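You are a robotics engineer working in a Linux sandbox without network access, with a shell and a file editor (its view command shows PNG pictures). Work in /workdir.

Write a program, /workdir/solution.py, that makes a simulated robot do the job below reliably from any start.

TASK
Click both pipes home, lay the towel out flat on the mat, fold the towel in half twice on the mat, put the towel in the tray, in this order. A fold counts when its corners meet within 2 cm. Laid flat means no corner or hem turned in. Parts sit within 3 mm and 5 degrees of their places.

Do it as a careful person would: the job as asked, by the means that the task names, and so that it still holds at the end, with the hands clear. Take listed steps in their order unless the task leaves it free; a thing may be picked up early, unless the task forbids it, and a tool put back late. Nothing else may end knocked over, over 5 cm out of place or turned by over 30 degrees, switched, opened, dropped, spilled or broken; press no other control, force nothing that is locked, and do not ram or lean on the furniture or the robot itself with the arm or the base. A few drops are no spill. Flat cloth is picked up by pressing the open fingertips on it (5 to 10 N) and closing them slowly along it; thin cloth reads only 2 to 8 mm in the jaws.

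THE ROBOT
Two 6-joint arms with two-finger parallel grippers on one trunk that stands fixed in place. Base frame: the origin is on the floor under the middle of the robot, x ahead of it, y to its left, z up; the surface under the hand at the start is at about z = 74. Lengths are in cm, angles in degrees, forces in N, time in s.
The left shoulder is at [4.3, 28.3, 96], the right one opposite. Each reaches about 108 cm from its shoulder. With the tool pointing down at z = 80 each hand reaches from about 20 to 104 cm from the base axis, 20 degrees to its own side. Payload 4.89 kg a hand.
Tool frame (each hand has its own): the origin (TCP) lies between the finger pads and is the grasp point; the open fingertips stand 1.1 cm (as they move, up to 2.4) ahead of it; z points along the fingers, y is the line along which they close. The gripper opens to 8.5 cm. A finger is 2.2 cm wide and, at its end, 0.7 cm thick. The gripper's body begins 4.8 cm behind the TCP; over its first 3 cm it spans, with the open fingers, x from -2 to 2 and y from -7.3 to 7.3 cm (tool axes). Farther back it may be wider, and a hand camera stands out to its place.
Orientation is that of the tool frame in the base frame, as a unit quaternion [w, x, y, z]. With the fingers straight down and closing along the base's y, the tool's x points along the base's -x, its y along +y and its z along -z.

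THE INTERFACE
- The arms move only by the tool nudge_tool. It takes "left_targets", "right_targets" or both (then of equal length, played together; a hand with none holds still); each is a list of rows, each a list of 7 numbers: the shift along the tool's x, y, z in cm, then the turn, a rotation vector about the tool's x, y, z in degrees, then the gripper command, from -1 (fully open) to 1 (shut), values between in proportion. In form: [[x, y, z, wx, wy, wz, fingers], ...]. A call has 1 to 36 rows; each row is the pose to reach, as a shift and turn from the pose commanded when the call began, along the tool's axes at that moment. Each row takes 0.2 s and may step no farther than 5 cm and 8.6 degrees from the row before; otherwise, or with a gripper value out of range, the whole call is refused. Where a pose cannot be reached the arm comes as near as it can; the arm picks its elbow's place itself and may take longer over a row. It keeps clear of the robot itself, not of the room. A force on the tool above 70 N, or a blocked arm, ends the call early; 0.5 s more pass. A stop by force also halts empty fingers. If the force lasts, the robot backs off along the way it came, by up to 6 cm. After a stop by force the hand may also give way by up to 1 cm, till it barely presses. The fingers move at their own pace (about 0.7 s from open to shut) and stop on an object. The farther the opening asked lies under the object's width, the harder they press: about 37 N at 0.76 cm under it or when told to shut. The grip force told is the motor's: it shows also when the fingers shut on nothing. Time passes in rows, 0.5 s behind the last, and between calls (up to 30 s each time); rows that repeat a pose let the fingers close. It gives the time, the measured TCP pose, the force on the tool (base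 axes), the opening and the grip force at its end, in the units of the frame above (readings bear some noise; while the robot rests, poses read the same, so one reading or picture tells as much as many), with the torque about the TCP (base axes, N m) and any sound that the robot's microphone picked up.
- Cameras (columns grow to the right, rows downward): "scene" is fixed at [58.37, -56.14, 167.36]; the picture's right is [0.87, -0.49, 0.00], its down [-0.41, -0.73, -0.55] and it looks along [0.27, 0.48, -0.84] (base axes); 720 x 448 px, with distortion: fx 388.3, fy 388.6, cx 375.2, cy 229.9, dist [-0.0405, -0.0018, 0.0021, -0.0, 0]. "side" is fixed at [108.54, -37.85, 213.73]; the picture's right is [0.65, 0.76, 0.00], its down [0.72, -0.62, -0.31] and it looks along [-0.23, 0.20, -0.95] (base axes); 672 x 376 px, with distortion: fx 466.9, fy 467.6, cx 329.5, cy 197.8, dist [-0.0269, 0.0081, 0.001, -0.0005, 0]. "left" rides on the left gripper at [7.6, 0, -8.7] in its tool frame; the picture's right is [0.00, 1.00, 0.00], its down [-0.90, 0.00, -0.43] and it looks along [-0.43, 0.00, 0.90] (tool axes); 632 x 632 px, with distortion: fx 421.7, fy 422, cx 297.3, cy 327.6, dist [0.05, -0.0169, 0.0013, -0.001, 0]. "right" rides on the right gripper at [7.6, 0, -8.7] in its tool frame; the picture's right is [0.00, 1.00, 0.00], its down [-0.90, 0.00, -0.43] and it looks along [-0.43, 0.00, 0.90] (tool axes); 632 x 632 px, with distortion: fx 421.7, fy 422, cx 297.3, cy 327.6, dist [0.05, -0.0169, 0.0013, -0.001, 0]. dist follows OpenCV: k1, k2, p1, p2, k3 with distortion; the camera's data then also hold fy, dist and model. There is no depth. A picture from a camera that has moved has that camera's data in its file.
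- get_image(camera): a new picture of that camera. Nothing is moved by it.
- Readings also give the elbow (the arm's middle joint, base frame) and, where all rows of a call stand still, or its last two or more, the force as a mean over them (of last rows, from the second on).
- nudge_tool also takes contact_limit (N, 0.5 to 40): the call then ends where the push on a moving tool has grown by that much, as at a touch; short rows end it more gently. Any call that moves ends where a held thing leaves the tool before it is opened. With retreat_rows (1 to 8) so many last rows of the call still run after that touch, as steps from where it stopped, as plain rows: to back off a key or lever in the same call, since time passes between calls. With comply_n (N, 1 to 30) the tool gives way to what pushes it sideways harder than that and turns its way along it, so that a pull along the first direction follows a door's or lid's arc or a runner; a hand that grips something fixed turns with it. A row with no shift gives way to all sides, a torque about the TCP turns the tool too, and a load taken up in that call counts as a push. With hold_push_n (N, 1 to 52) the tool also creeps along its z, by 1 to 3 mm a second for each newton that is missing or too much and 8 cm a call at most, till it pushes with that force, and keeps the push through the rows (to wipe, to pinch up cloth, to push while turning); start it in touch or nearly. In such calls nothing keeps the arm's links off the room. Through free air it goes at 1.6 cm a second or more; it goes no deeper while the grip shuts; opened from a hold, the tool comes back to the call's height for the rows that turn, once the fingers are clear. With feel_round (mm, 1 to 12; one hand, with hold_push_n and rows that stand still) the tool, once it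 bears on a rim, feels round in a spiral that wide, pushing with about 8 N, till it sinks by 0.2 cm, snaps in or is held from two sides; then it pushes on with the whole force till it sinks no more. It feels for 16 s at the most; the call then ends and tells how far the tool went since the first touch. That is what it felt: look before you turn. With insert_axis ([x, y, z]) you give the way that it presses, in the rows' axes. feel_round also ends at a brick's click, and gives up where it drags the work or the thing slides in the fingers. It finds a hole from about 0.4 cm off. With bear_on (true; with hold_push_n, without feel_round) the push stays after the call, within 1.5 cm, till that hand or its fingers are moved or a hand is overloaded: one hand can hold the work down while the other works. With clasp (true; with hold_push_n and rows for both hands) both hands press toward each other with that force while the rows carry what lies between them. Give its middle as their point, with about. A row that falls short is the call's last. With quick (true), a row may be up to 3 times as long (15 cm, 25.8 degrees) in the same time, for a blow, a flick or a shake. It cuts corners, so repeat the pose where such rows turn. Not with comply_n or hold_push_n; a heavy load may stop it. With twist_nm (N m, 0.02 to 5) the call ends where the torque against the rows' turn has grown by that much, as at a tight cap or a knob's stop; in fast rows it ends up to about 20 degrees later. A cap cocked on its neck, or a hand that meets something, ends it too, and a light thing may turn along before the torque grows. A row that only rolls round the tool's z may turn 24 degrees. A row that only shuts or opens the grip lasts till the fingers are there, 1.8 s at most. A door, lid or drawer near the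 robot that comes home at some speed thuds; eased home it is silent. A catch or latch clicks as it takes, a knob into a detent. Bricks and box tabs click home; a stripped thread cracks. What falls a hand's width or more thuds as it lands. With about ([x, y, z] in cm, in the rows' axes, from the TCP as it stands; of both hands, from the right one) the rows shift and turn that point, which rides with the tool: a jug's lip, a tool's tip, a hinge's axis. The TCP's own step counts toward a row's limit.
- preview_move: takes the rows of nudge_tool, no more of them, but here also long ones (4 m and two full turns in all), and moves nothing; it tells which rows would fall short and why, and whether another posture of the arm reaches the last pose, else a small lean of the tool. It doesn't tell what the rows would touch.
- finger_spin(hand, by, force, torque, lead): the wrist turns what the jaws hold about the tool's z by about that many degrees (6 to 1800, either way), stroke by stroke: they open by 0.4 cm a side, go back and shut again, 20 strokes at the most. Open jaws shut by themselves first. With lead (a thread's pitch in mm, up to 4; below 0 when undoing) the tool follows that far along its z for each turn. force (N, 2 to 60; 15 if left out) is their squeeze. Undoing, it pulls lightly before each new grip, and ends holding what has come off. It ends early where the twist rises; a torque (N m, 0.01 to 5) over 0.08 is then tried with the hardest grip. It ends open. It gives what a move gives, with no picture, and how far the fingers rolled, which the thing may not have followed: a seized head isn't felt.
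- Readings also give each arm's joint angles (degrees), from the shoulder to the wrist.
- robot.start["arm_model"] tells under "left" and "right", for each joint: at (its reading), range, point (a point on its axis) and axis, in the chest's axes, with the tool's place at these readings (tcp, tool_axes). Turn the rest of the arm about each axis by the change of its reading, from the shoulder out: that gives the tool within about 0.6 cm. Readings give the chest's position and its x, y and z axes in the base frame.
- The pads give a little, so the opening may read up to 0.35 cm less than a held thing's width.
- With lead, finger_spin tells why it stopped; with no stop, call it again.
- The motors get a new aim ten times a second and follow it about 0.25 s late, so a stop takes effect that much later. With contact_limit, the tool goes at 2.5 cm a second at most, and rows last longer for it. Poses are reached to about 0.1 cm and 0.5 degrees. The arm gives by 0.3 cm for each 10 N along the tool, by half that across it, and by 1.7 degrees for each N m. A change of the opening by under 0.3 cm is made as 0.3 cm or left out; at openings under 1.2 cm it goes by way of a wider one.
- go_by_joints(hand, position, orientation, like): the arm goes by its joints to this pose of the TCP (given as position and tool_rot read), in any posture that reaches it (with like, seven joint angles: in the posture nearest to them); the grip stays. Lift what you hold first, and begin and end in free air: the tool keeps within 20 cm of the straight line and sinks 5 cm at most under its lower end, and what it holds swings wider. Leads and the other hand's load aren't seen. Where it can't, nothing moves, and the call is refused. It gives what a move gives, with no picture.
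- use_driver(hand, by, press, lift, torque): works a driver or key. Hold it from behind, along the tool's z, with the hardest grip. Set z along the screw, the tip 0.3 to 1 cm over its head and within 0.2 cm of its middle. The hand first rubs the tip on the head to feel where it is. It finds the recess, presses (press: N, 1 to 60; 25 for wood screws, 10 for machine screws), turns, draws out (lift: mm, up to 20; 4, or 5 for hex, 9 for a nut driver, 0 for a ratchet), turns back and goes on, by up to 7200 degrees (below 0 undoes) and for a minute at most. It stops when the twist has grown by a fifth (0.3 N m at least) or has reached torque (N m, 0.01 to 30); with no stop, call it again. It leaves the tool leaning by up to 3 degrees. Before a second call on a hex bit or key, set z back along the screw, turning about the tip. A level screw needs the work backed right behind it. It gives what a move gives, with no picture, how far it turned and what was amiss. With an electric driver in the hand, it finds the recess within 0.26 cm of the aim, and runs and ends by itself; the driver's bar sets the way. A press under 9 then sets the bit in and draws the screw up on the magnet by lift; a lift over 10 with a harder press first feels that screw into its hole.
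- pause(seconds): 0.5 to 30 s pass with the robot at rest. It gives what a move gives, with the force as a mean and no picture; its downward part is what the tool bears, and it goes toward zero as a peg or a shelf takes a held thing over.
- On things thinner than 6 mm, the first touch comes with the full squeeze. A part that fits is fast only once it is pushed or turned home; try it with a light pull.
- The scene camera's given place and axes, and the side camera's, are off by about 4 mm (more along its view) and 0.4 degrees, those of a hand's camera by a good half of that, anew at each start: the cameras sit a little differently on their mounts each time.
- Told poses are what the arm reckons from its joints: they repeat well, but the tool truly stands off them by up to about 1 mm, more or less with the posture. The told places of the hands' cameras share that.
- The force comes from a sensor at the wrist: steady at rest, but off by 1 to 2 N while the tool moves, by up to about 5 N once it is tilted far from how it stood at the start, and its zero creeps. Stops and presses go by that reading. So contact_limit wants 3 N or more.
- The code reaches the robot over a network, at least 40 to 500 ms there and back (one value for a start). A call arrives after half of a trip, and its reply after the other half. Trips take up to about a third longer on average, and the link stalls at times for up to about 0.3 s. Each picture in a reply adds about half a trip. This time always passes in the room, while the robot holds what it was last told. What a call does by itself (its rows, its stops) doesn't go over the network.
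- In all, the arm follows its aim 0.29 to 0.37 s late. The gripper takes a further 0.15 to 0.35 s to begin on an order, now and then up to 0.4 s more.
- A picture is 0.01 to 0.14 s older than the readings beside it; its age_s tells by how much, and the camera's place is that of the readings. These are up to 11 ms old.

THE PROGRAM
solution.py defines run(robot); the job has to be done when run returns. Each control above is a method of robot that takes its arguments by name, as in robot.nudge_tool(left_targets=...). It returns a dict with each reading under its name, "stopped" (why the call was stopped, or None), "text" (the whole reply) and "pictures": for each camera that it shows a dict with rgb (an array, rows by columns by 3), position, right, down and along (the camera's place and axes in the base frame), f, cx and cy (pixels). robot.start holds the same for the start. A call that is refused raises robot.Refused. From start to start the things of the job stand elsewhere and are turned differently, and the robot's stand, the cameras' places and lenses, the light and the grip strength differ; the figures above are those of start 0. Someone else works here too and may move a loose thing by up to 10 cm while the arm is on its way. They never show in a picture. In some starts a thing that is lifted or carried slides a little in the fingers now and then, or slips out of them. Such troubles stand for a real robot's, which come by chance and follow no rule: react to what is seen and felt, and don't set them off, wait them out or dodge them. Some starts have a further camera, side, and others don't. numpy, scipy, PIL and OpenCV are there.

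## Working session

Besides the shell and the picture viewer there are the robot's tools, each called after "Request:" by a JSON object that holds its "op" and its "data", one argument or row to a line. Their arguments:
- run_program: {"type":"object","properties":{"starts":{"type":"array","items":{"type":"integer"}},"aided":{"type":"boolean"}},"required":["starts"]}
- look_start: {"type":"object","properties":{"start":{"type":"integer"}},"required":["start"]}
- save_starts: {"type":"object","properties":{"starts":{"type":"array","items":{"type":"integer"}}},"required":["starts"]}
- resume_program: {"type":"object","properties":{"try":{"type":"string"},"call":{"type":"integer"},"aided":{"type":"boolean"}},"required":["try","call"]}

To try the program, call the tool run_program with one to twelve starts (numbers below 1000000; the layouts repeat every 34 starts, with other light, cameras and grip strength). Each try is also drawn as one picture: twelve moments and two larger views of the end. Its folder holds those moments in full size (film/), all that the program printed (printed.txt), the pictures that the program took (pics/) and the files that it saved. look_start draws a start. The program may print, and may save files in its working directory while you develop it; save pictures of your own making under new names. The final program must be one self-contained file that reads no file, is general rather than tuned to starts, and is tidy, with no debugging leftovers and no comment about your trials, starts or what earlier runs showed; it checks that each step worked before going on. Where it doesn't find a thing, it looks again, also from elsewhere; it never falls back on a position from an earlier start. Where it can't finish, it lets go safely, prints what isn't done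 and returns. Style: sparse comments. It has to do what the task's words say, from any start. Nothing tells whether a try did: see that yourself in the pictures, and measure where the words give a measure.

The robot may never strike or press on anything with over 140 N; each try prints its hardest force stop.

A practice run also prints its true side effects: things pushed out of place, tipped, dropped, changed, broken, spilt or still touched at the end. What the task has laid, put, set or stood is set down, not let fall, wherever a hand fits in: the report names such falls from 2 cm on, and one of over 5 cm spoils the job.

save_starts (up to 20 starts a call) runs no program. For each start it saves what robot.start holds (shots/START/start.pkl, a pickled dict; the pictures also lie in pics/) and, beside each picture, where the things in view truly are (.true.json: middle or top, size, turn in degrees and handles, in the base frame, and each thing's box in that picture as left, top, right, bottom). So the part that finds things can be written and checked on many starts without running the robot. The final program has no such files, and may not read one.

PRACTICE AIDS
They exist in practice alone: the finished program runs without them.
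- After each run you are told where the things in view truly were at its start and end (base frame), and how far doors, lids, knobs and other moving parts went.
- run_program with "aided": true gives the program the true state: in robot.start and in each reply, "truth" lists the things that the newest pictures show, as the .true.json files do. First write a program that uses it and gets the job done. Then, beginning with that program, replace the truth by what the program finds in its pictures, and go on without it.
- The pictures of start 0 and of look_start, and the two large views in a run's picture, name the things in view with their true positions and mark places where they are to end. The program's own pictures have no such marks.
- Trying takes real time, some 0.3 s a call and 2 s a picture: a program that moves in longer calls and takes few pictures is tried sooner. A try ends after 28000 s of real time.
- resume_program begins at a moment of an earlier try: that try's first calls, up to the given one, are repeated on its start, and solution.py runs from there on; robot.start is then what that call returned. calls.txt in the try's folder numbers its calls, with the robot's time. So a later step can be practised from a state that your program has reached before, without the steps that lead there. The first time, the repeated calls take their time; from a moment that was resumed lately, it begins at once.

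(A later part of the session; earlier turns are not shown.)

```bash
cd /workdir; cat > dev/mont.py <<'E'
import cv2,sys,numpy as np
def mont(files,cols,w,out,labels=None):
    ims=[]
    for i,f in enumerate(files):
        im=cv2.imread(f) if isinstance(f,str) else f
        if im is None: continue
        im=cv2.resize(im,(w,int(im.shape[0]*w/im.shape[1])),interpolation=cv2.INTER_AREA)
        if labels is not None: cv2.putText(im,str(labels[i]),(4,16),0,0.5,(0,255,255),1)
        ims.append(im)
    h=max(i.shape[0] for i in ims)
    ims=[np.pad(i,((0,h-i.shape[0]),(0,0),(0,0))) for i in ims]
    while len(ims)%cols: ims.append(np.zeros_like(ims[0]))
    cv2.imwrite(out,np.vstack([np.hstack(ims[i:i+cols]) for i in range(0,len(ims),cols)]))
if __name__=='__main__':
    out,cols,w=sys.argv[1],int(sys.argv[2]),int(sys.argv[3])
    fs=sys.argv[4:]
    mont(fs,cols,w,out,[ '/'.join(f.split('/')[-3::2]).replace('.png','') for f in fs])
E
python3 dev/mont.py dev/m.png 4 480 $(for s in 1 2 3 4 5 6 7 8 9 10 11 12 13 14 15 16; do echo shots/$s/pics/000_scene.png; done)
python3 dev/mont.py dev/m2.png 6 320 $(for s in 1 2 3 4 5 6 7 8 9 10 11 12 13 14 15 16 17 18; do echo shots/$s/pics/000_left.png; done)
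python3 - <<'E'
import pickle
for s in range(0,34,2):
    st=pickle.load(open(f'/workdir/shots/{s}/start.pkl','rb'))
    for c in ['scene','side']:
        p=st['pictures'][c]; print(s,c,p['position'],p['along'],p['f'],p['rgb'].shape,end=' | ')
    p=st['pictures']['left'];print(p['f'],p['rgb'].shape,p['cx'],p['cy'], st['right_tool_rot'])
E
```

```text
0 scene [ 58.37 -56.14 167.36] [ 0.2658  0.4781 -0.8371] 388.3 (448, 720, 3) | 0 side [108.54 -37.85 213.73] [-0.2327  0.201  -0.9516] 466.9 (376, 672, 3) | 421.7 (632, 632, 3) 297.3 327.6 [0.001, 0.001, 1.0, 0.0]
2 scene [ 37.06 -90.74 153.74] [ 0.4155  0.6728 -0.6121] 537.2 (448, 720, 3) | 2 side [ 55.55 -40.46 194.47] [ 0.2661  0.2414 -0.9332] 390.3 (376, 672, 3) | 421.7 (632, 632, 3) 297.3 327.6 [0.0, 0.0, 1.0, 0.0]
4 scene [ 47.81 -87.06 182.8 ] [ 0.2666  0.6045 -0.7507] 530.9 (448, 720, 3) | 4 side [ 48.45 -22.48 179.13] [ 0.3161  0.1674 -0.9339] 421.0 (376, 672, 3) | 421.7 (632, 632, 3) 297.3 327.6 [0.0, 0.0, 1.0, 0.0]
6 scene [ 18.19 -48.93 179.3 ] [ 0.4788  0.3812 -0.7908] 550.3 (448, 720, 3) | 6 side [ 44.64  27.63 193.23] [ 0.341  -0.2728 -0.8996] 510.7 (376, 672, 3) | 421.7 (632, 632, 3) 297.3 327.6 [0.001, -0.001, 1.0, 0.0]
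8 scene [ 43.69 -70.15 176.72] [ 0.3256  0.5247 -0.7865] 478.7 (448, 720, 3) | 8 side [ 51.5   -6.6  198.42] [ 0.2364  0.0928 -0.9672] 372.7 (376, 672, 3) | 421.7 (632, 632, 3) 297.3 327.6 [0.0, 0.0, 1.0, 0.0]
10 scene [  19.96 -106.04  220.68] [ 0.3421  0.5563 -0.7573] 603.5 (448, 720, 3) | 10 side [ 43.85  24.71 183.38] [ 0.389  -0.2705 -0.8806] 493.3 (376, 672, 3) | 421.7 (632, 632, 3) 297.3 327.6 [0.001, 0.001, 1.0, -0.001]
12 scene [ 98.72  78.35 151.11] [-0.2361 -0.7095 -0.664 ] 459.6 (448, 720, 3) | 12 side [ 50.48  26.33 185.09] [ 0.3079 -0.3088 -0.8999] 412.2 (376, 672, 3) | 421.7 (632, 632, 3) 297.3 327.6 [-0.001, 0.001, 1.0, -0.002]
14 scene [ 44.91 -52.65 168.68] [ 0.4066  0.3822 -0.8298] 436.1 (448, 720, 3) | 14 side [ 54.82  12.24 188.54] [ 0.2422 -0.0801 -0.9669] 427.8 (376, 672, 3) | 421.7 (632, 632, 3) 297.3 327.6 [0.001, 0.0, 1.0, 0.0]
16 scene [ 42.04 -99.3  143.35] [ 0.3457  0.7737 -0.5309] 565.2 (448, 720, 3) | 16 side [ 48.76 -29.56 195.74] [ 0.2686  0.187  -0.9449] 406.8 (376, 672, 3) | 421.7 (632, 632, 3) 297.3 327.6 [0.0, 0.0, 1.0, 0.0]
18 scene [ 47.29  57.73 165.25] [ 0.2712 -0.5224 -0.8084] 422.0 (448, 720, 3) | 18 side [ 43.41 -17.78 180.81] [ 0.3314  0.0928 -0.9389] 429.3 (376, 672, 3) | 421.7 (632, 632, 3) 297.3 327.6 [0.0, 0.001, 1.0, 0.0]
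20 scene [  47.75 -128.77  167.9 ] [ 0.2591  0.7903 -0.5553] 603.5 (448, 720, 3) | 20 side [ 36.4   -5.06 194.78] [ 0.3468  0.0507 -0.9366] 510.7 (376, 672, 3) | 421.7 (632, 632, 3) 297.3 327.6 [0.001, -0.001, 1.0, -0.002]
22 scene [ 42.16 -90.31 159.69] [ 0.3358  0.6345 -0.6962] 438.5 (448, 720, 3) | 22 side [ 67.9  -27.01 200.55] [-0.0631  0.1208 -0.9907] 330.3 (376, 672, 3) | 421.7 (632, 632, 3) 297.3 327.6 [0.0, 0.0, 1.0, 0.0]
24 scene [ 44.08  74.17 142.45] [ 0.4371 -0.6896 -0.5774] 537.8 (448, 720, 3) | 24 side [ 44.68 -13.95 179.92] [ 0.263   0.1513 -0.9528] 367.1 (376, 672, 3) | 421.7 (632, 632, 3) 297.3 327.6 [-0.001, 0.0, 1.0, 0.0]
26 scene [  44.66 -125.06  174.67] [ 0.2826  0.7539 -0.5931] 603.5 (448, 720, 3) | 26 side [ 43.61 -29.28 196.37] [ 0.3086  0.1447 -0.9401] 443.4 (376, 672, 3) | 421.7 (632, 632, 3) 297.3 327.6 [-0.001, 0.002, 1.0, 0.0]
28 scene [ 72.91 -78.24 145.09] [ 0.0519  0.7483 -0.6613] 426.6 (448, 720, 3) | 28 side [ 52.43   0.34 184.  ] [ 0.2102  0.0228 -0.9774] 471.5 (376, 672, 3) | 421.7 (632, 632, 3) 297.3 327.6 [-0.001, 0.0, 1.0, 0.0]
30 scene [ 21.89 -84.15 184.46] [ 0.454   0.5197 -0.7237] 603.5 (448, 720, 3) | 30 side [ 54.5  -11.08 190.03] [ 0.1698  0.0611 -0.9836] 439.9 (376, 672, 3) | 421.7 (632, 632, 3) 297.3 327.6 [-0.001, 0.001, 1.0, 0.0]
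32 scene [ 68.83 -56.96 172.92] [ 0.1768  0.4816 -0.8583] 395.0 (448, 720, 3) | 32 side [ 34.57   3.4  219.56] [ 3.363e-01 -7.000e-04 -9.418e-01] 510.7 (376, 672, 3) | 421.7 (632, 632, 3) 297.3 327.6 [0.0, 0.001, 1.0, 0.0]
```

View /workdir/dev/m.png

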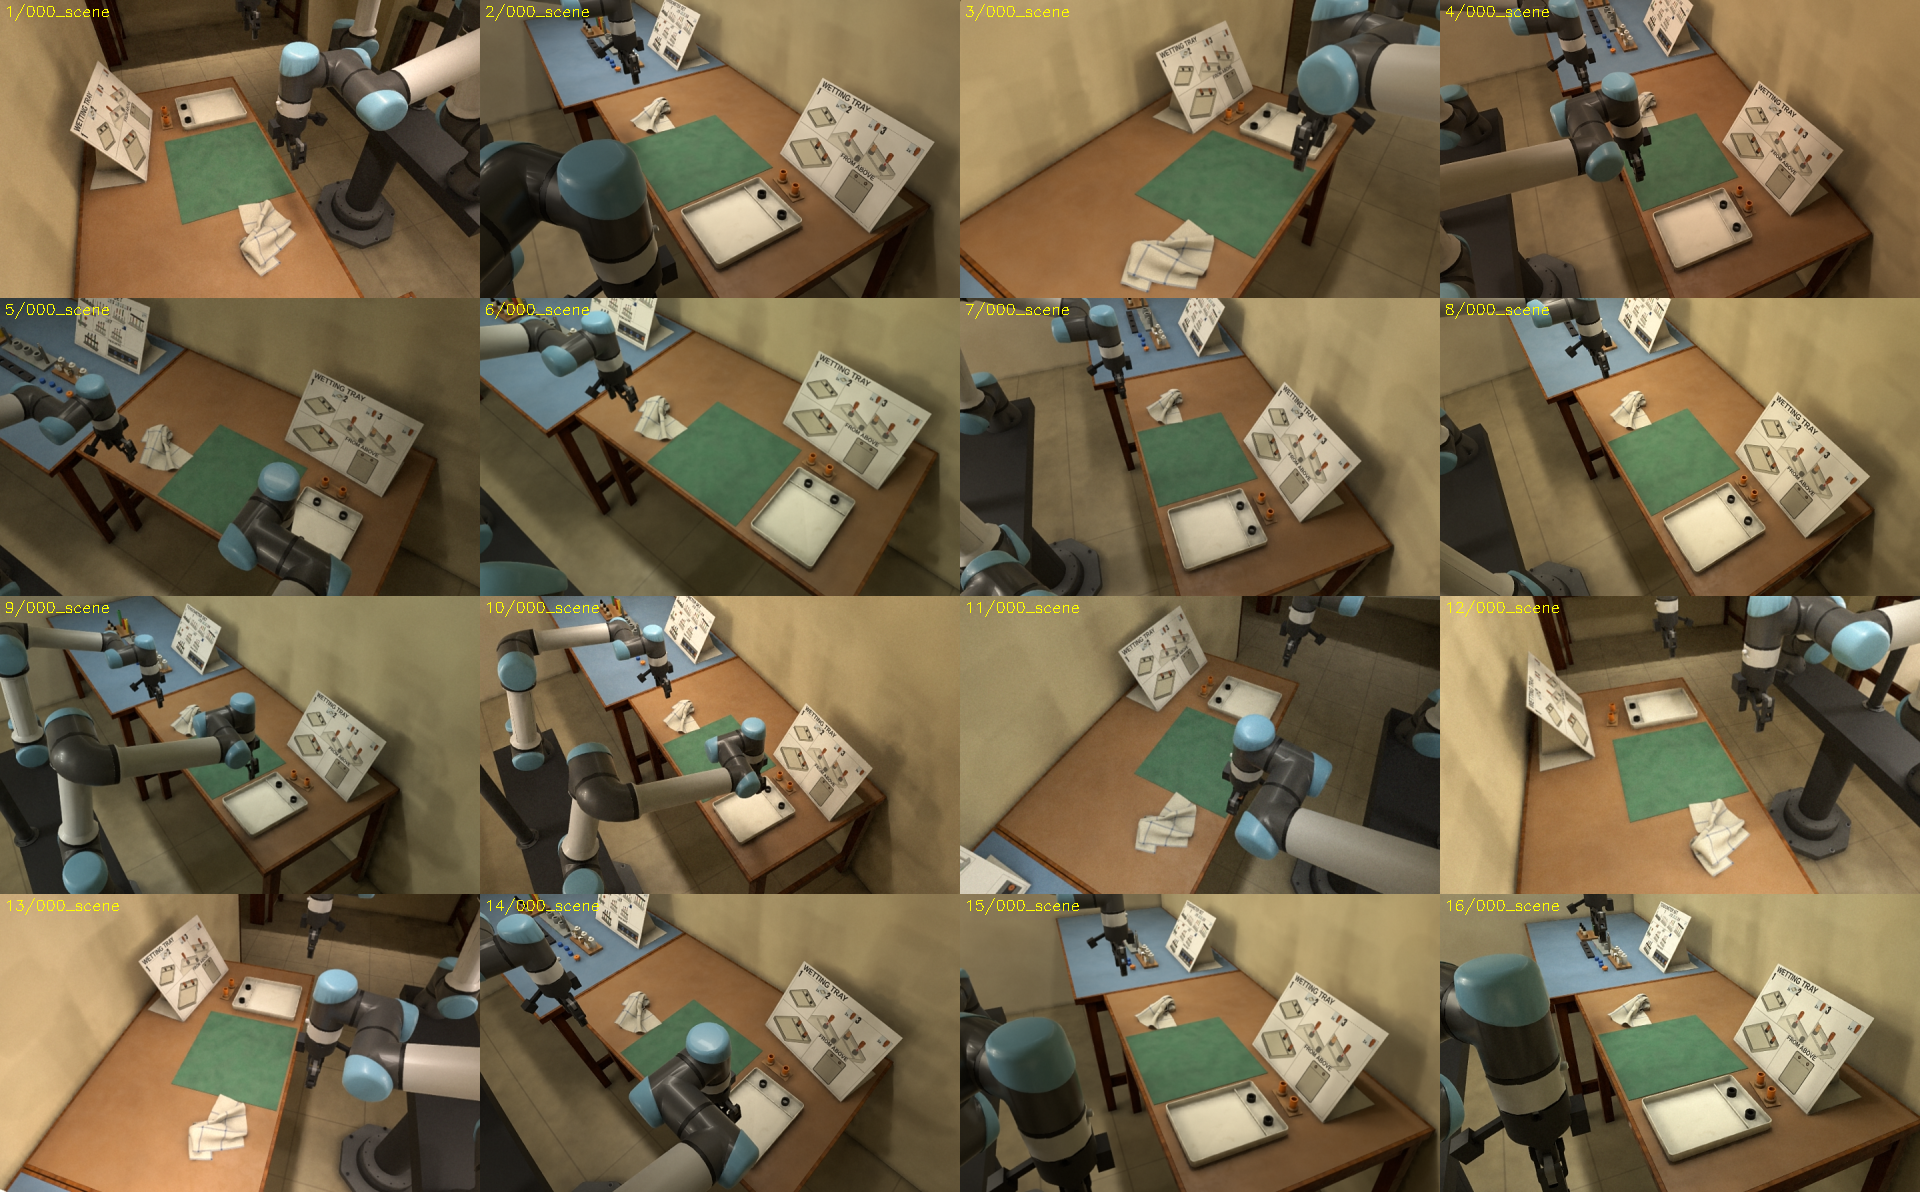

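View /workdir/dev/m2.png

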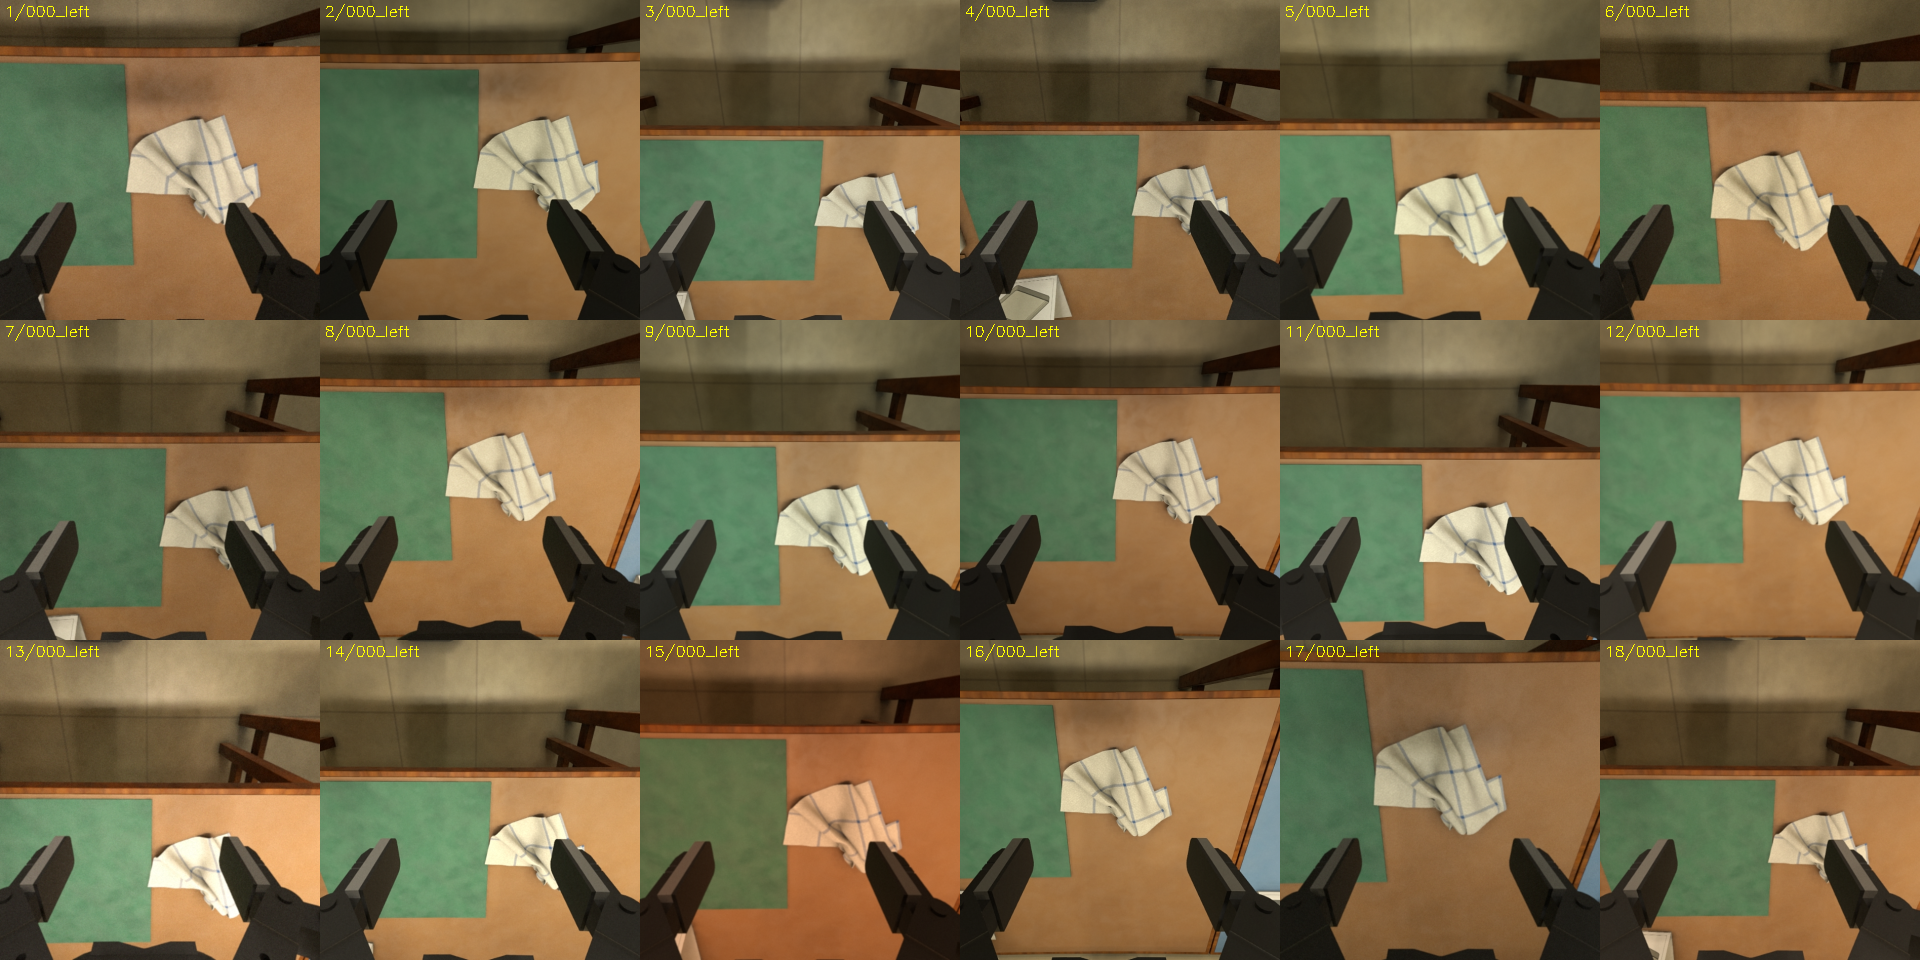

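```bash
cd /workdir; cat > dev/lib0.py <<'E'
import time, pickle
import numpy as np, cv2
from scipy.spatial.transform import Rotation as Rot, Slerp

DOWN = np.diag([-1., 1., -1.])
def Rz(a): return Rot.from_euler('z', a, degrees=True).as_matrix()
def Ry(a): return Rot.from_euler('y', a, degrees=True).as_matrix()
def Rx(a): return Rot.from_euler('x', a, degrees=True).as_matrix()
def q2R(q): return Rot.from_quat([q[1], q[2], q[3], q[0]]).as_matrix()
def down(yaw=0, pitch=0): return Rz(yaw) @ Ry(-pitch) @ DOWN

class Bot:
    def __init__(s, robot):
        s.r = robot; s.last = robot.start
        s.p = {h: np.array(s.last[h+'_position'], float) for h in ('left','right')}
        s.R = {h: q2R(s.last[h+'_tool_rot']) for h in ('left','right')}
        s.g = {h: (-1. if s.last[h+'_width']>8 else 1. if s.last[h+'_width']<0.9 else 1-2*s.last[h+'_width']/8.5) for h in ('left','right')}
    def sync(s, h):
        s.p[h] = np.array(s.last[h+'_position'], float); s.R[h] = q2R(s.last[h+'_tool_rot'])
    def play(s, paths, **kw):
        n = max(len(v) for v in paths.values())
        paths = {h: v+[v[-1]]*(n-len(v)) for h, v in paths.items()}
        for i in range(0, n, 36):
            a = {}
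            for h, v in paths.items():
                a[h+'_targets'] = [[*(s.R[h].T@(p-s.p[h])), *Rot.from_matrix(s.R[h].T@R).as_rotvec(degrees=True), g] for p, R, g in v[i:i+36]]
                a[h+'_targets'] = [[float(x) for x in row] for row in a[h+'_targets']]
            s.last = s.r.nudge_tool(**a, **kw)
            for h, v in paths.items():
                s.p[h], s.R[h], s.g[h] = v[i:i+36][-1]
                if s.last['stopped'] or 'hold_push_n' in kw: s.sync(h)
            if s.last['stopped']:
                print('STOPPED', s.last['stopped']); break
        return s.last
    def move(s, step=4.5, turn=8, hold=0, n=1, **kw):
        goals = {h: kw.pop(h) for h in ('left','right') if h in kw}
        G = {}
        for h, g in goals.items():
            g = list(g)+[None]*(3-len(g))
            p = s.p[h] if g[0] is None else np.array(g[0], float)
            R = s.R[h] if g[1] is None else g[1]
            f = s.g[h] if g[2] is None else g[2]
            G[h] = p, R, f
            n = max(n, int(np.ceil(np.linalg.norm(p-s.p[h])/step)), int(np.ceil(np.degrees(Rot.from_matrix(s.R[h].T@R).magnitude())/turn)))
        paths = {}
        for h, (p, R, f) in G.items():
            rv = Rot.from_matrix(s.R[h].T@R).as_rotvec()
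            paths[h] = [(s.p[h]+(p-s.p[h])*t, s.R[h]@Rot.from_rotvec(rv*t).as_matrix(), s.g[h]+(f-s.g[h])*t) for t in np.arange(1, n+1)/n]
            paths[h] += [paths[h][-1]]*hold
        return s.play(paths, **kw)
    def look(s, cam):
        return s.r.get_image(camera=cam)['pictures'][cam]
    def show(s, tag=''):
        l = s.last
        print(tag, 't', l['clock'], *[f"| {h[0]} {l[h+'_position']} F{l[h+'_wrist_force']} w{l[h+'_width']} g{l[h+'_grasp_force']}" for h in ('left','right')], l['stopped'] or '')
E
cat > dev/e1.py <<'E'
def run(robot):
    b = Bot(robot)
    t=time.time()
    r = b.move(right=([78,-30,105], down(0,35)), left=([74,33,100], down(0,-20)), hold=1)
    print(time.time()-t, r['text'], list(r['pictures']), list(r))
    t=time.time(); r=robot.get_image(camera='right'); print(time.time()-t, r['text'], list(r))
    b.look('left')
    b.move(right=([90,-27,86], down(0,0)), left=([78,33,88], down(0,0)), hold=1); b.show()
    b.look('right'); b.look('left')
    b.move(right=([82,-32,84], down(0,0)), hold=1); b.show()
    b.look('right')
    b.move(right=([86,-27,79], down(0,35)), hold=1); b.show()
    b.look('right')
    b.move(right=([86,-33,90], down(0,-25)), hold=1); b.show()
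    b.look('right')
E
cat dev/lib0.py dev/e1.py > solution.py
```

```text
(no output)
```

Request:
{"op": "run_program", "data": {
  "starts": [0],
  "aided": true
}}

```text
start 0: the program ran to its end; ended at 11 s after 12 calls; force stops 0; side effects: none; picture: runs/003_start0/film.png
truly, at the start (base frame, cm): overflow pipe middle [94.2, -23.0, 76.6], turned 177.0 degrees; overflow pipe middle [93.8, -30.0, 76.6], turned 177.0 degrees; towel middle [77.6, 34.7, 75.7], its own corners [[74.4, 43.0, 74.1], [81.9, 38.4, 74.1], [79.9, 20.9, 74.5], [66.4, 36.3, 74.2]], 32% lying open; mat top [79.0, 1.7, 74.3], turned -90.0 degrees; wet tray top [73.1, -32.8, 74.4], turned -90.0 degrees; tray middle [76.0, -32.8, 75.4], turned -90.0 degrees; pipe holder middle [94.0, -26.5, 74.8], turned -93.0 degrees
truly, at the end (base frame, cm): overflow pipe middle [94.2, -23.0, 76.6], turned 177.0 degrees; overflow pipe middle [93.8, -30.0, 76.6], turned 177.0 degrees; towel middle [77.6, 34.7, 75.7], its own corners [[74.4, 43.0, 74.1], [81.9, 38.4, 74.1], [79.9, 20.9, 74.5], [66.4, 36.3, 74.2]], 32% lying open; mat top [79.0, 1.7, 74.3], turned -90.0 degrees; wet tray top [73.1, -32.8, 74.4], turned -90.0 degrees; tray middle [76.0, -32.8, 75.4], turned -90.0 degrees; pipe holder middle [94.0, -26.5, 74.8], turned -93.0 degrees; leaflet middle [114.5, -23.3, 87.3], turned -81.0 degrees
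1.1678721904754639 clock: 2.0
left_position: [73.97, 33.03, 99.97]
left_tool_rot: [-0.174, 0.0, 0.985, -0.002]
left_wrist_force: [0.0, -0.1, 0.0]
left_ft_torque: [-0.03, 0.02, 0.0]
left_width: 8.52
left_grasp_force: 0.0
left_joint angles: [-3.4, 39.6, 0.0, 54.3, 73.9, 90.9, -3.2]
left_elbow: [33.08, 42.91, 128.81]
right_position: [77.99, -29.99, 105.02]
right_tool_rot: [0.301, 0.001, 0.954, 0.0]
right_wrist_force: [0.1, -0.5, -0.8]
right_ft_torque: [0.06, -0.06, 0.03]
right_width: 8.52
right_grasp_force: 0.1
right_joint angles: [-1.3, 19.6, 0.0, 96.0, 150.6, 89.3, -1.1]
right_elbow: [20.31, -41.59, 136.0]
left joints allow a turn about the tool's z of: [170.0, -170.0]
right joints allow a turn about the tool's z of: [170.0, -170.0]
chest position: [0.01, 0.0, 96.01]
chest axes: [[1.0, 0.0001, 0.0001], [-0.0001, 1.0, 0.0001], [-0.0001, -0.0001, 1.0]] [] ['stopped', 'text', 'clock', 'left_position', 'left_tool_rot', 'left_wrist_force', 'left_ft_torque', 'left_width', 'left_grasp_force', 'left_joint angles', 'left_elbow', 'right_position', 'right_tool_rot', 'right_wrist_force', 'right_ft_torque', 'right_width', 'right_grasp_force', 'right_joint angles', 'right_elbow', "left joints allow a turn about the tool's z of", "right joints allow a turn about the tool's z of", 'chest position', 'chest axes', 'truth', 'pictures']
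0.965580940246582 taken ['stopped', 'text', 'taken', 'truth', 'pictures']
 t 4.5 | l [77.97, 33.0, 88.01] F[-0.1, -0.2, -0.5] w8.52 g0.2 | r [89.94, -26.9, 85.97] F[-0.2, 0.1, 0.0] w8.52 g0.1 
 t 6.3 | l [77.98, 32.97, 88.0] F[-0.3, 0.0, -0.4] w8.52 g0.0 | r [81.99, -31.98, 83.99] F[1.1, -0.4, 0.0] w8.52 g0.1 
 t 8.4 | l [77.97, 33.01, 88.01] F[-0.4, -0.4, -0.2] w8.52 g0.0 | r [85.98, -26.94, 78.98] F[0.7, -0.5, -0.3] w8.52 g0.1 
 t 11.0 | l [77.97, 33.0, 88.01] F[-0.5, -0.1, -0.2] w8.52 g0.0 | r [86.0, -32.67, 89.57] F[0.0, -0.2, 1.1] w8.52 g0.1
```

```bash
cd /workdir; ls -R runs/003_start0; cat runs/003_start0/calls.txt; python3 dev/mont.py dev/m.png 3 632 runs/003_start0/pics/*.png
```

```text
runs/003_start0:
calls.txt
film
film.png
pics
printed.txt
solution.py

runs/003_start0/film:
00_0s.png
01_0s.png
02_0s.png
03_6s.png
04_6s.png
05_6s.png
06_6s.png
07_6s.png
08_6s.png
09_11s.png
10_11s.png
11_11s.png

runs/003_start0/pics:
000_left.json
000_left.png
000_right.json
000_right.png
000_scene.json
000_scene.png
000_side.json
000_side.png
002_right.json
002_right.png
003_left.json
003_left.png
005_right.json
005_right.png
006_left.json
006_left.png
009_right.json
009_right.png
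011_right.json
011_right.png
013_right.json
013_right.png
1 2.0 s nudge_tool
2 2.1 s get_image
3 2.2 s get_image
4 4.5 s nudge_tool
5 4.5 s get_image
6 4.7 s get_image
7 6.3 s nudge_tool
8 6.4 s get_image
9 8.4 s nudge_tool
10 8.5 s get_image
11 11.0 s nudge_tool
12 11.1 s get_image
```

View /workdir/dev/m.png

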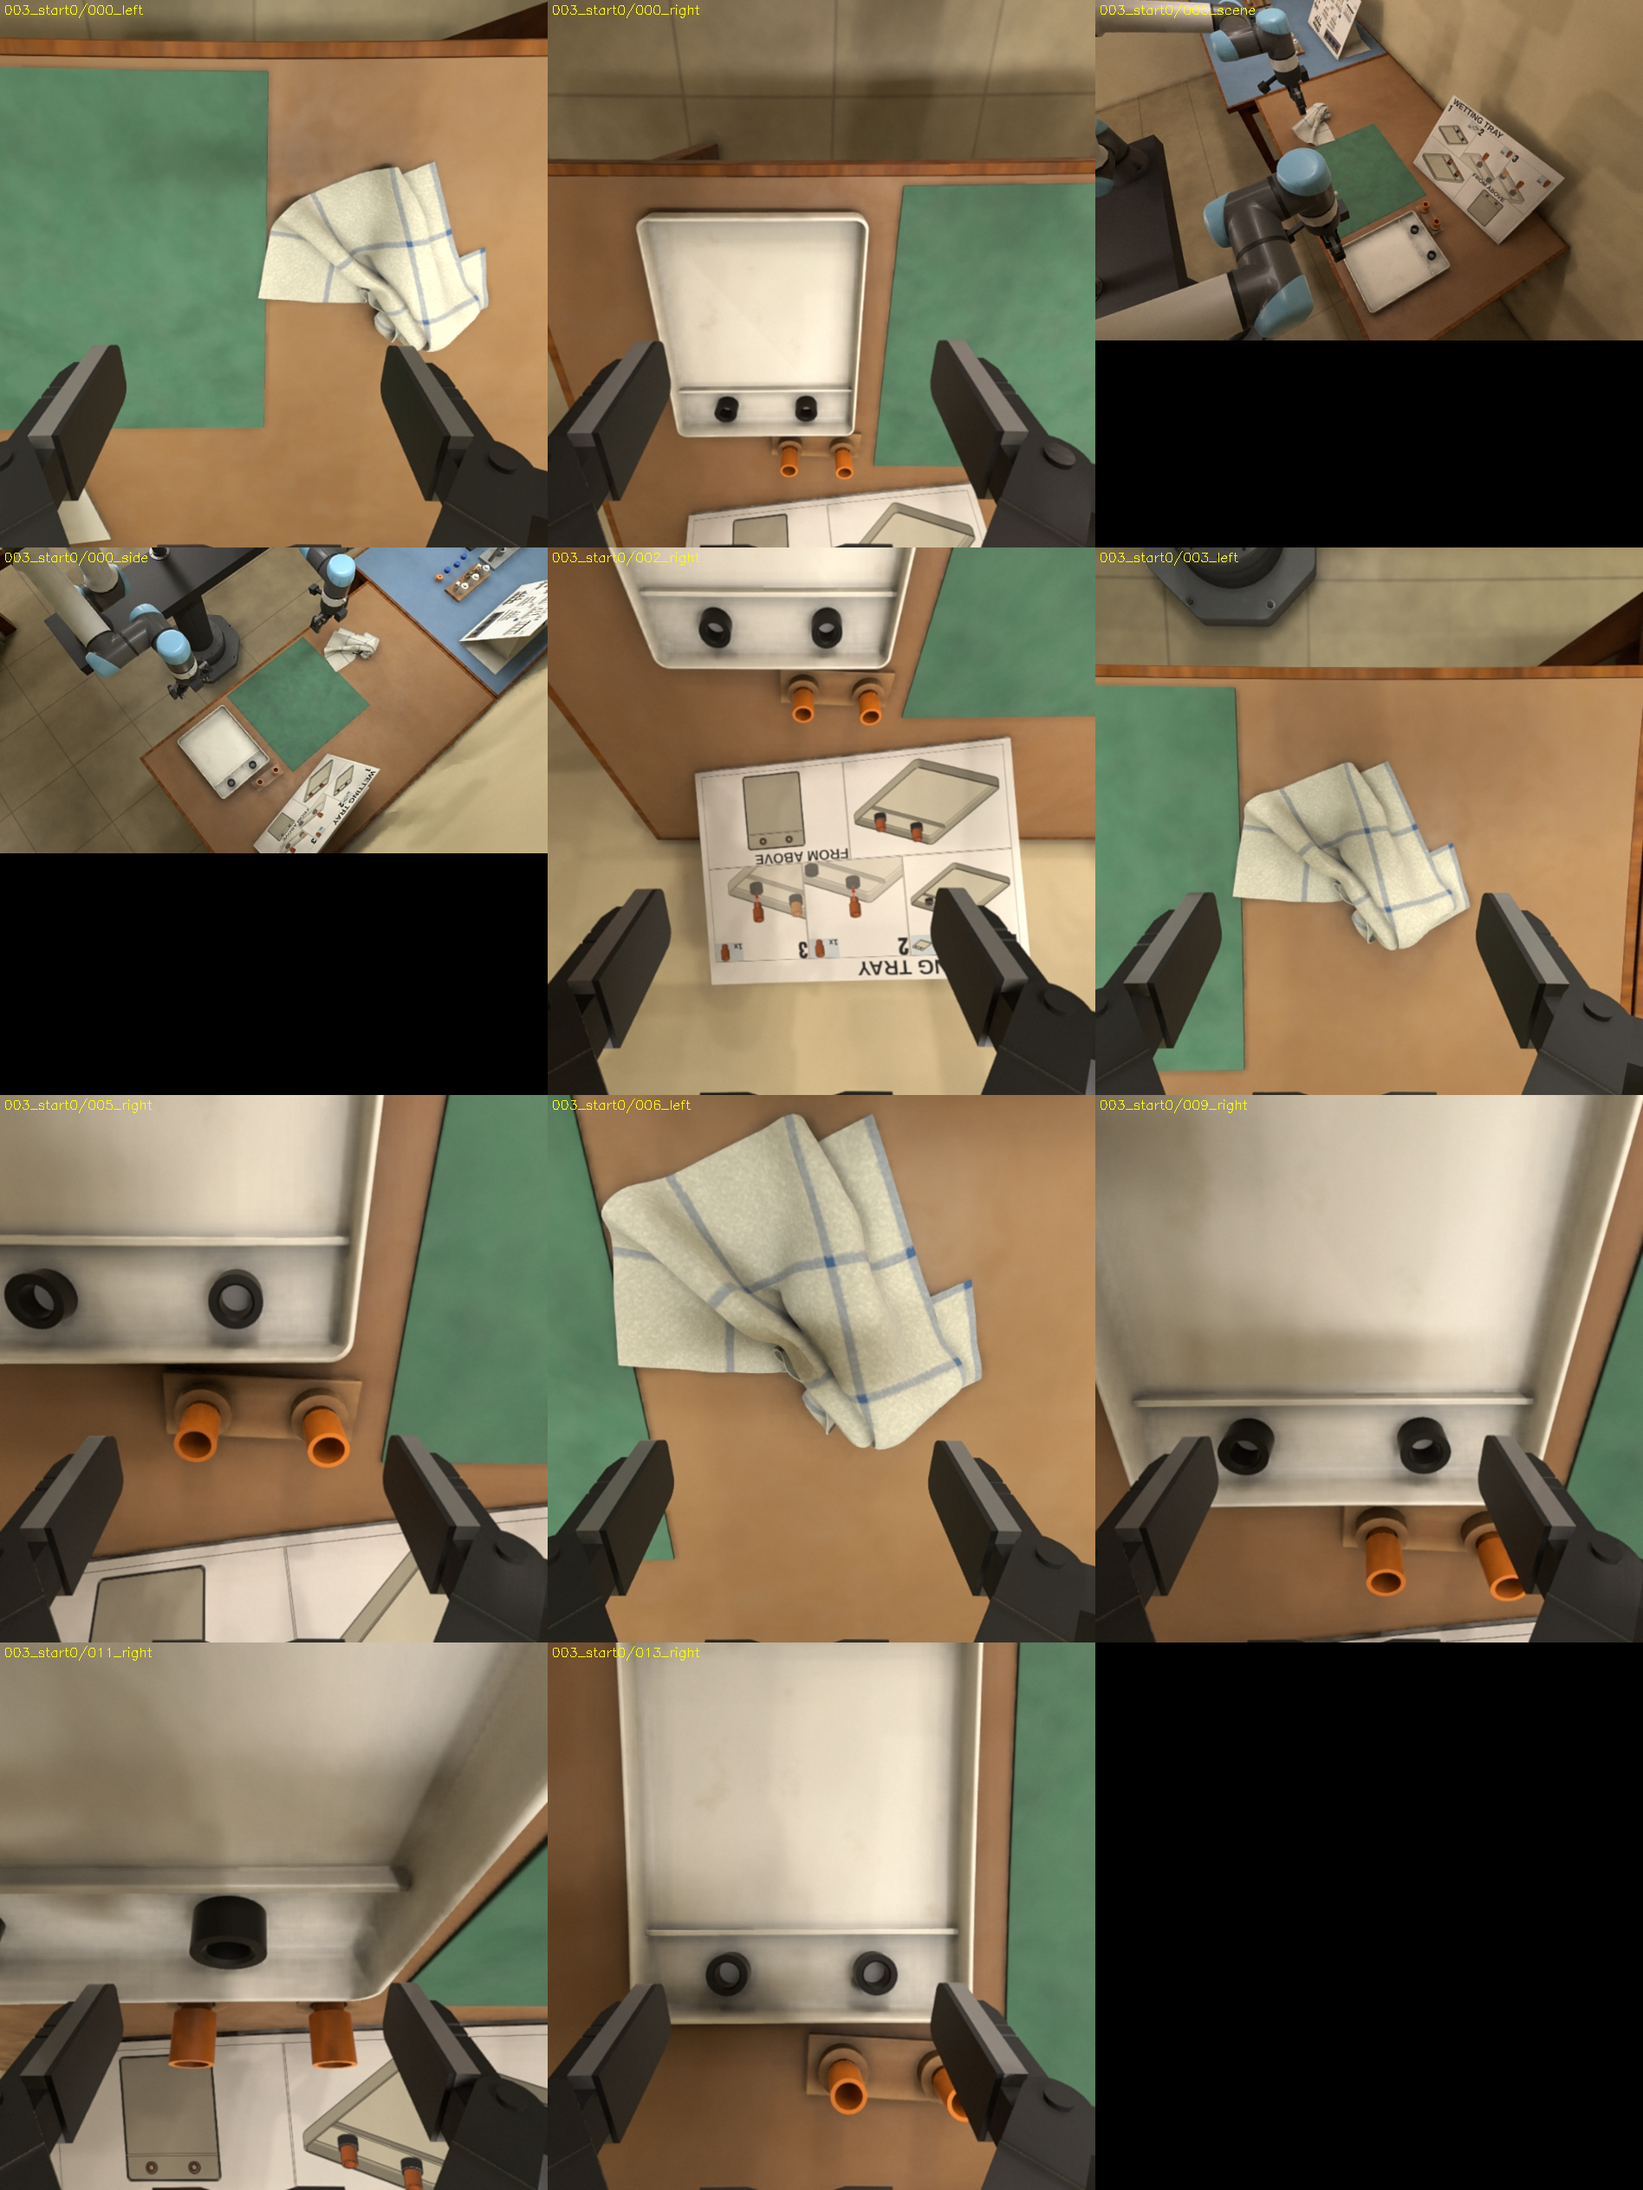

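```bash
cd /workdir; python3 - <<'E'
import cv2,numpy as np
a=cv2.imread('runs/003_start0/pics/002_right.png')[210:520,160:570][::-1,::-1]
b=cv2.imread('runs/003_start0/pics/005_right.png')[150:460,0:410]
cv2.imwrite('dev/m.png',cv2.resize(np.vstack([a,b]),None,fx=3,fy=3,interpolation=cv2.INTER_CUBIC))
E
```

```text
(no output)
```

View /workdir/dev/m.png

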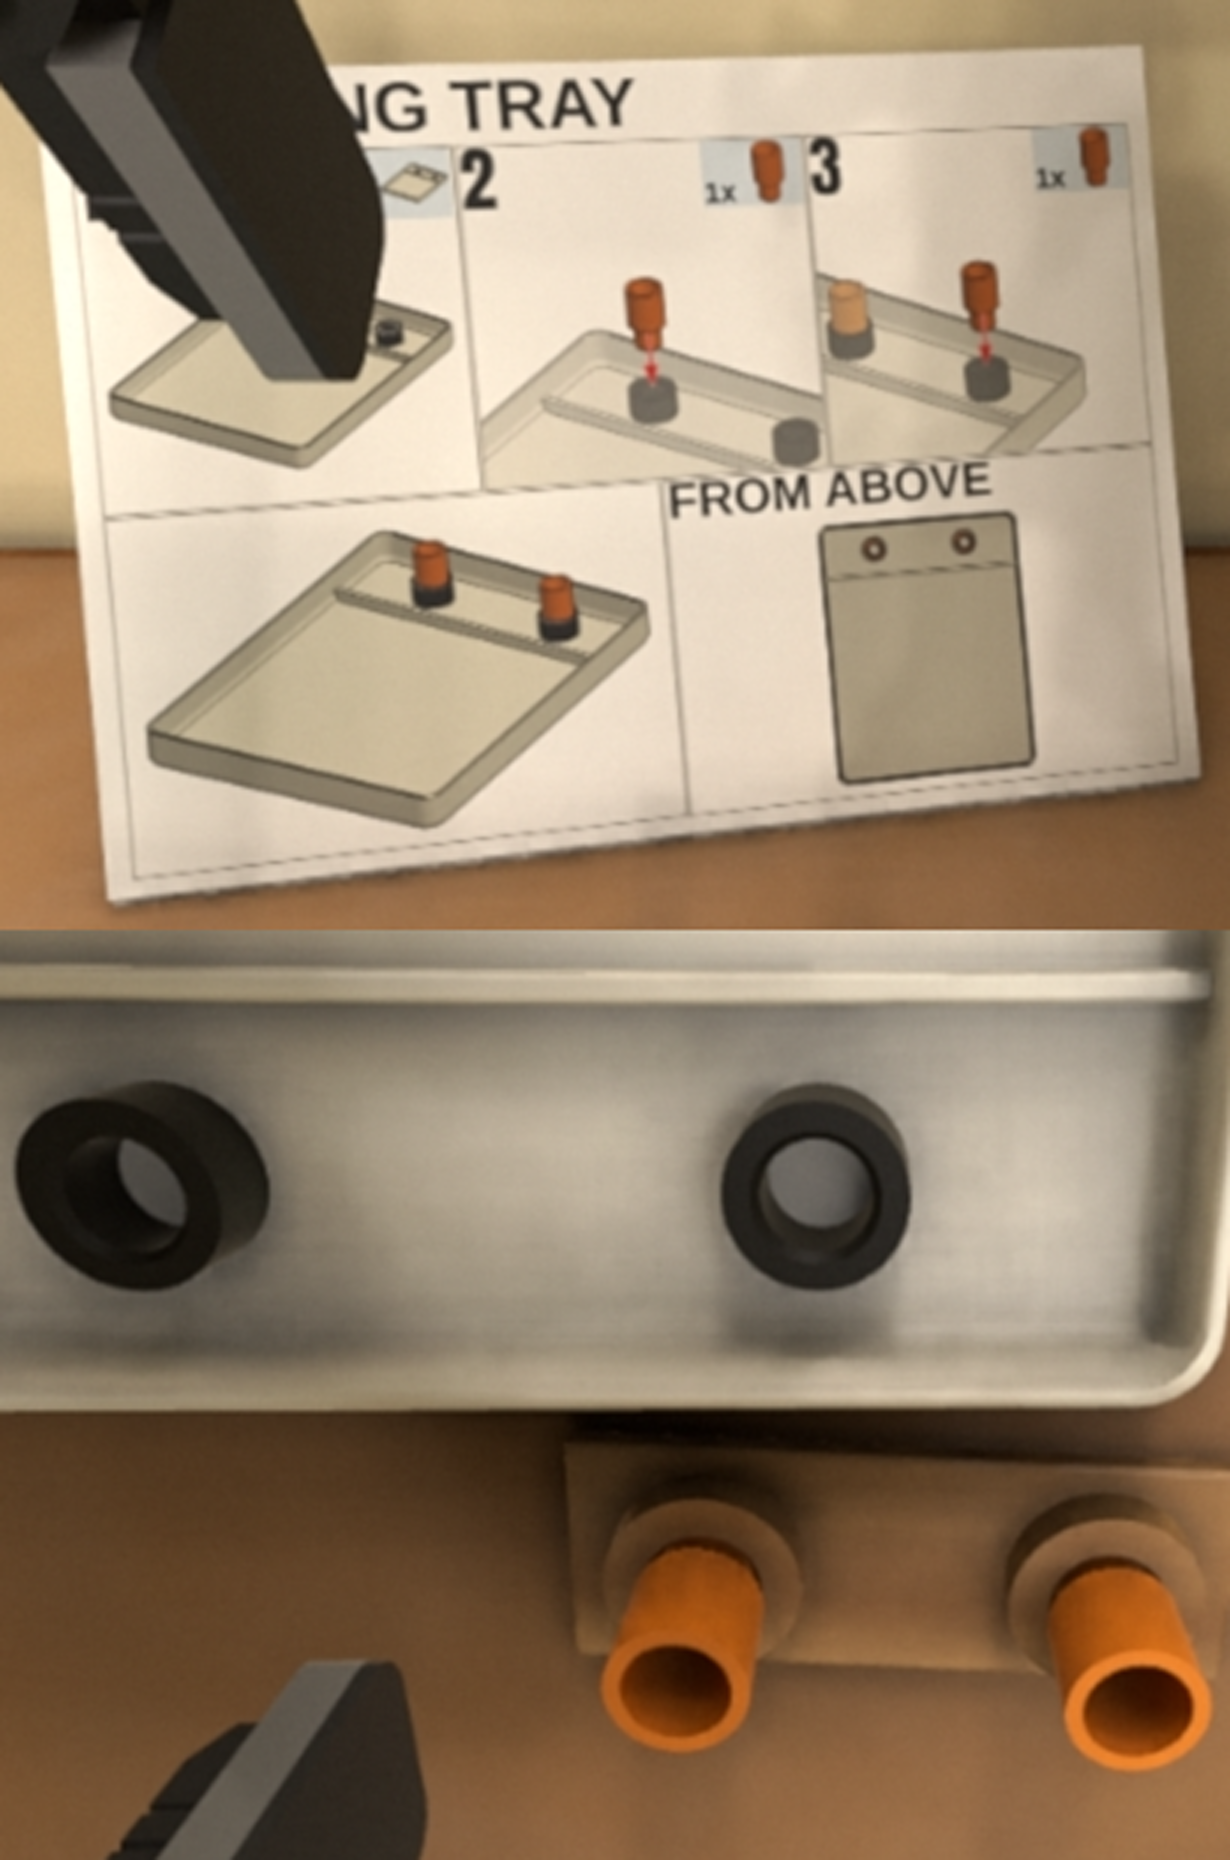

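```bash
cd /workdir; cat > dev/geo.py <<'E'
import json,cv2,numpy as np
def load(p):
    p=p.replace('.png','')
    d=json.load(open(p+'.json'))
    for k in ('position','right','down','along','dist'): d[k]=np.array(d[k],float)
    d['rgb']=cv2.imread(p+'.png')[:,:,::-1].copy()
    return d
def K(p): return np.array([[p['f'],0,p['cx']],[0,p.get('fy',p['f']),p['cy']],[0,0,1.]])
def rays(p,uv):
    n=cv2.undistortPoints(np.array(uv,float).reshape(-1,1,2),K(p),p['dist']).reshape(-1,2)
    return n[:,:1]*p['right']+n[:,1:]*p['down']+p['along']
def back(p,uv,z):
    d=rays(p,uv); return p['position']+d*((z-p['position'][2])/d[:,2])[:,None]
def proj(p,X):
    X=np.array(X,float).reshape(-1,3)-p['position']
    c=np.stack([X@p['right'],X@p['down'],X@p['along']],1)
    return cv2.projectPoints(c,np.zeros(3),np.zeros(3),K(p),p['dist'])[0].reshape(-1,2)
def ortho(p,x0,x1,y0,y1,z,s=10):
    xs=x1-(np.arange(int((x1-x0)*s))+.5)/s; ys=y1-(np.arange(int((y1-y0)*s))+.5)/s
    X,Y=np.meshgrid(xs,ys,indexing='ij')
    uv=proj(p,np.stack([X.ravel(),Y.ravel(),np.full(X.size,z)],1)).reshape(*X.shape,2).astype(np.float32)
    return cv2.remap(p['rgb'],uv[...,0],uv[...,1],cv2.INTER_LINEAR)
def tri(obs):
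    A=np.zeros((3,3));b=np.zeros(3)
    for p,uv in obs:
        d=rays(p,[uv])[0];d/=np.linalg.norm(d);M=np.eye(3)-np.outer(d,d);A+=M;b+=M@p['position']
    return np.linalg.solve(A,b)
E
cd dev; python3 - <<'E'
from geo import *
P=lambda n:load('../runs/003_start0/pics/'+n)
a=P('005_right');b=P('013_right');c=P('009_right');d=P('011_right')
rows=[]
for z in (75.4,75.8,76.2,76.6):
    rows.append(np.hstack([ortho(p,84,91,-41,-24,z,30) for p in (a,b,c)]))
cv2.imwrite('m.png',np.clip((np.vstack(rows)[:,:,::-1]/255.)**.6*255,0,255))
E
```

```text
[ WARN:0@0.565] global loadsave.cpp:1063 imwrite_ Unsupported depth image for selected encoder is fallbacked to CV_8U.
```

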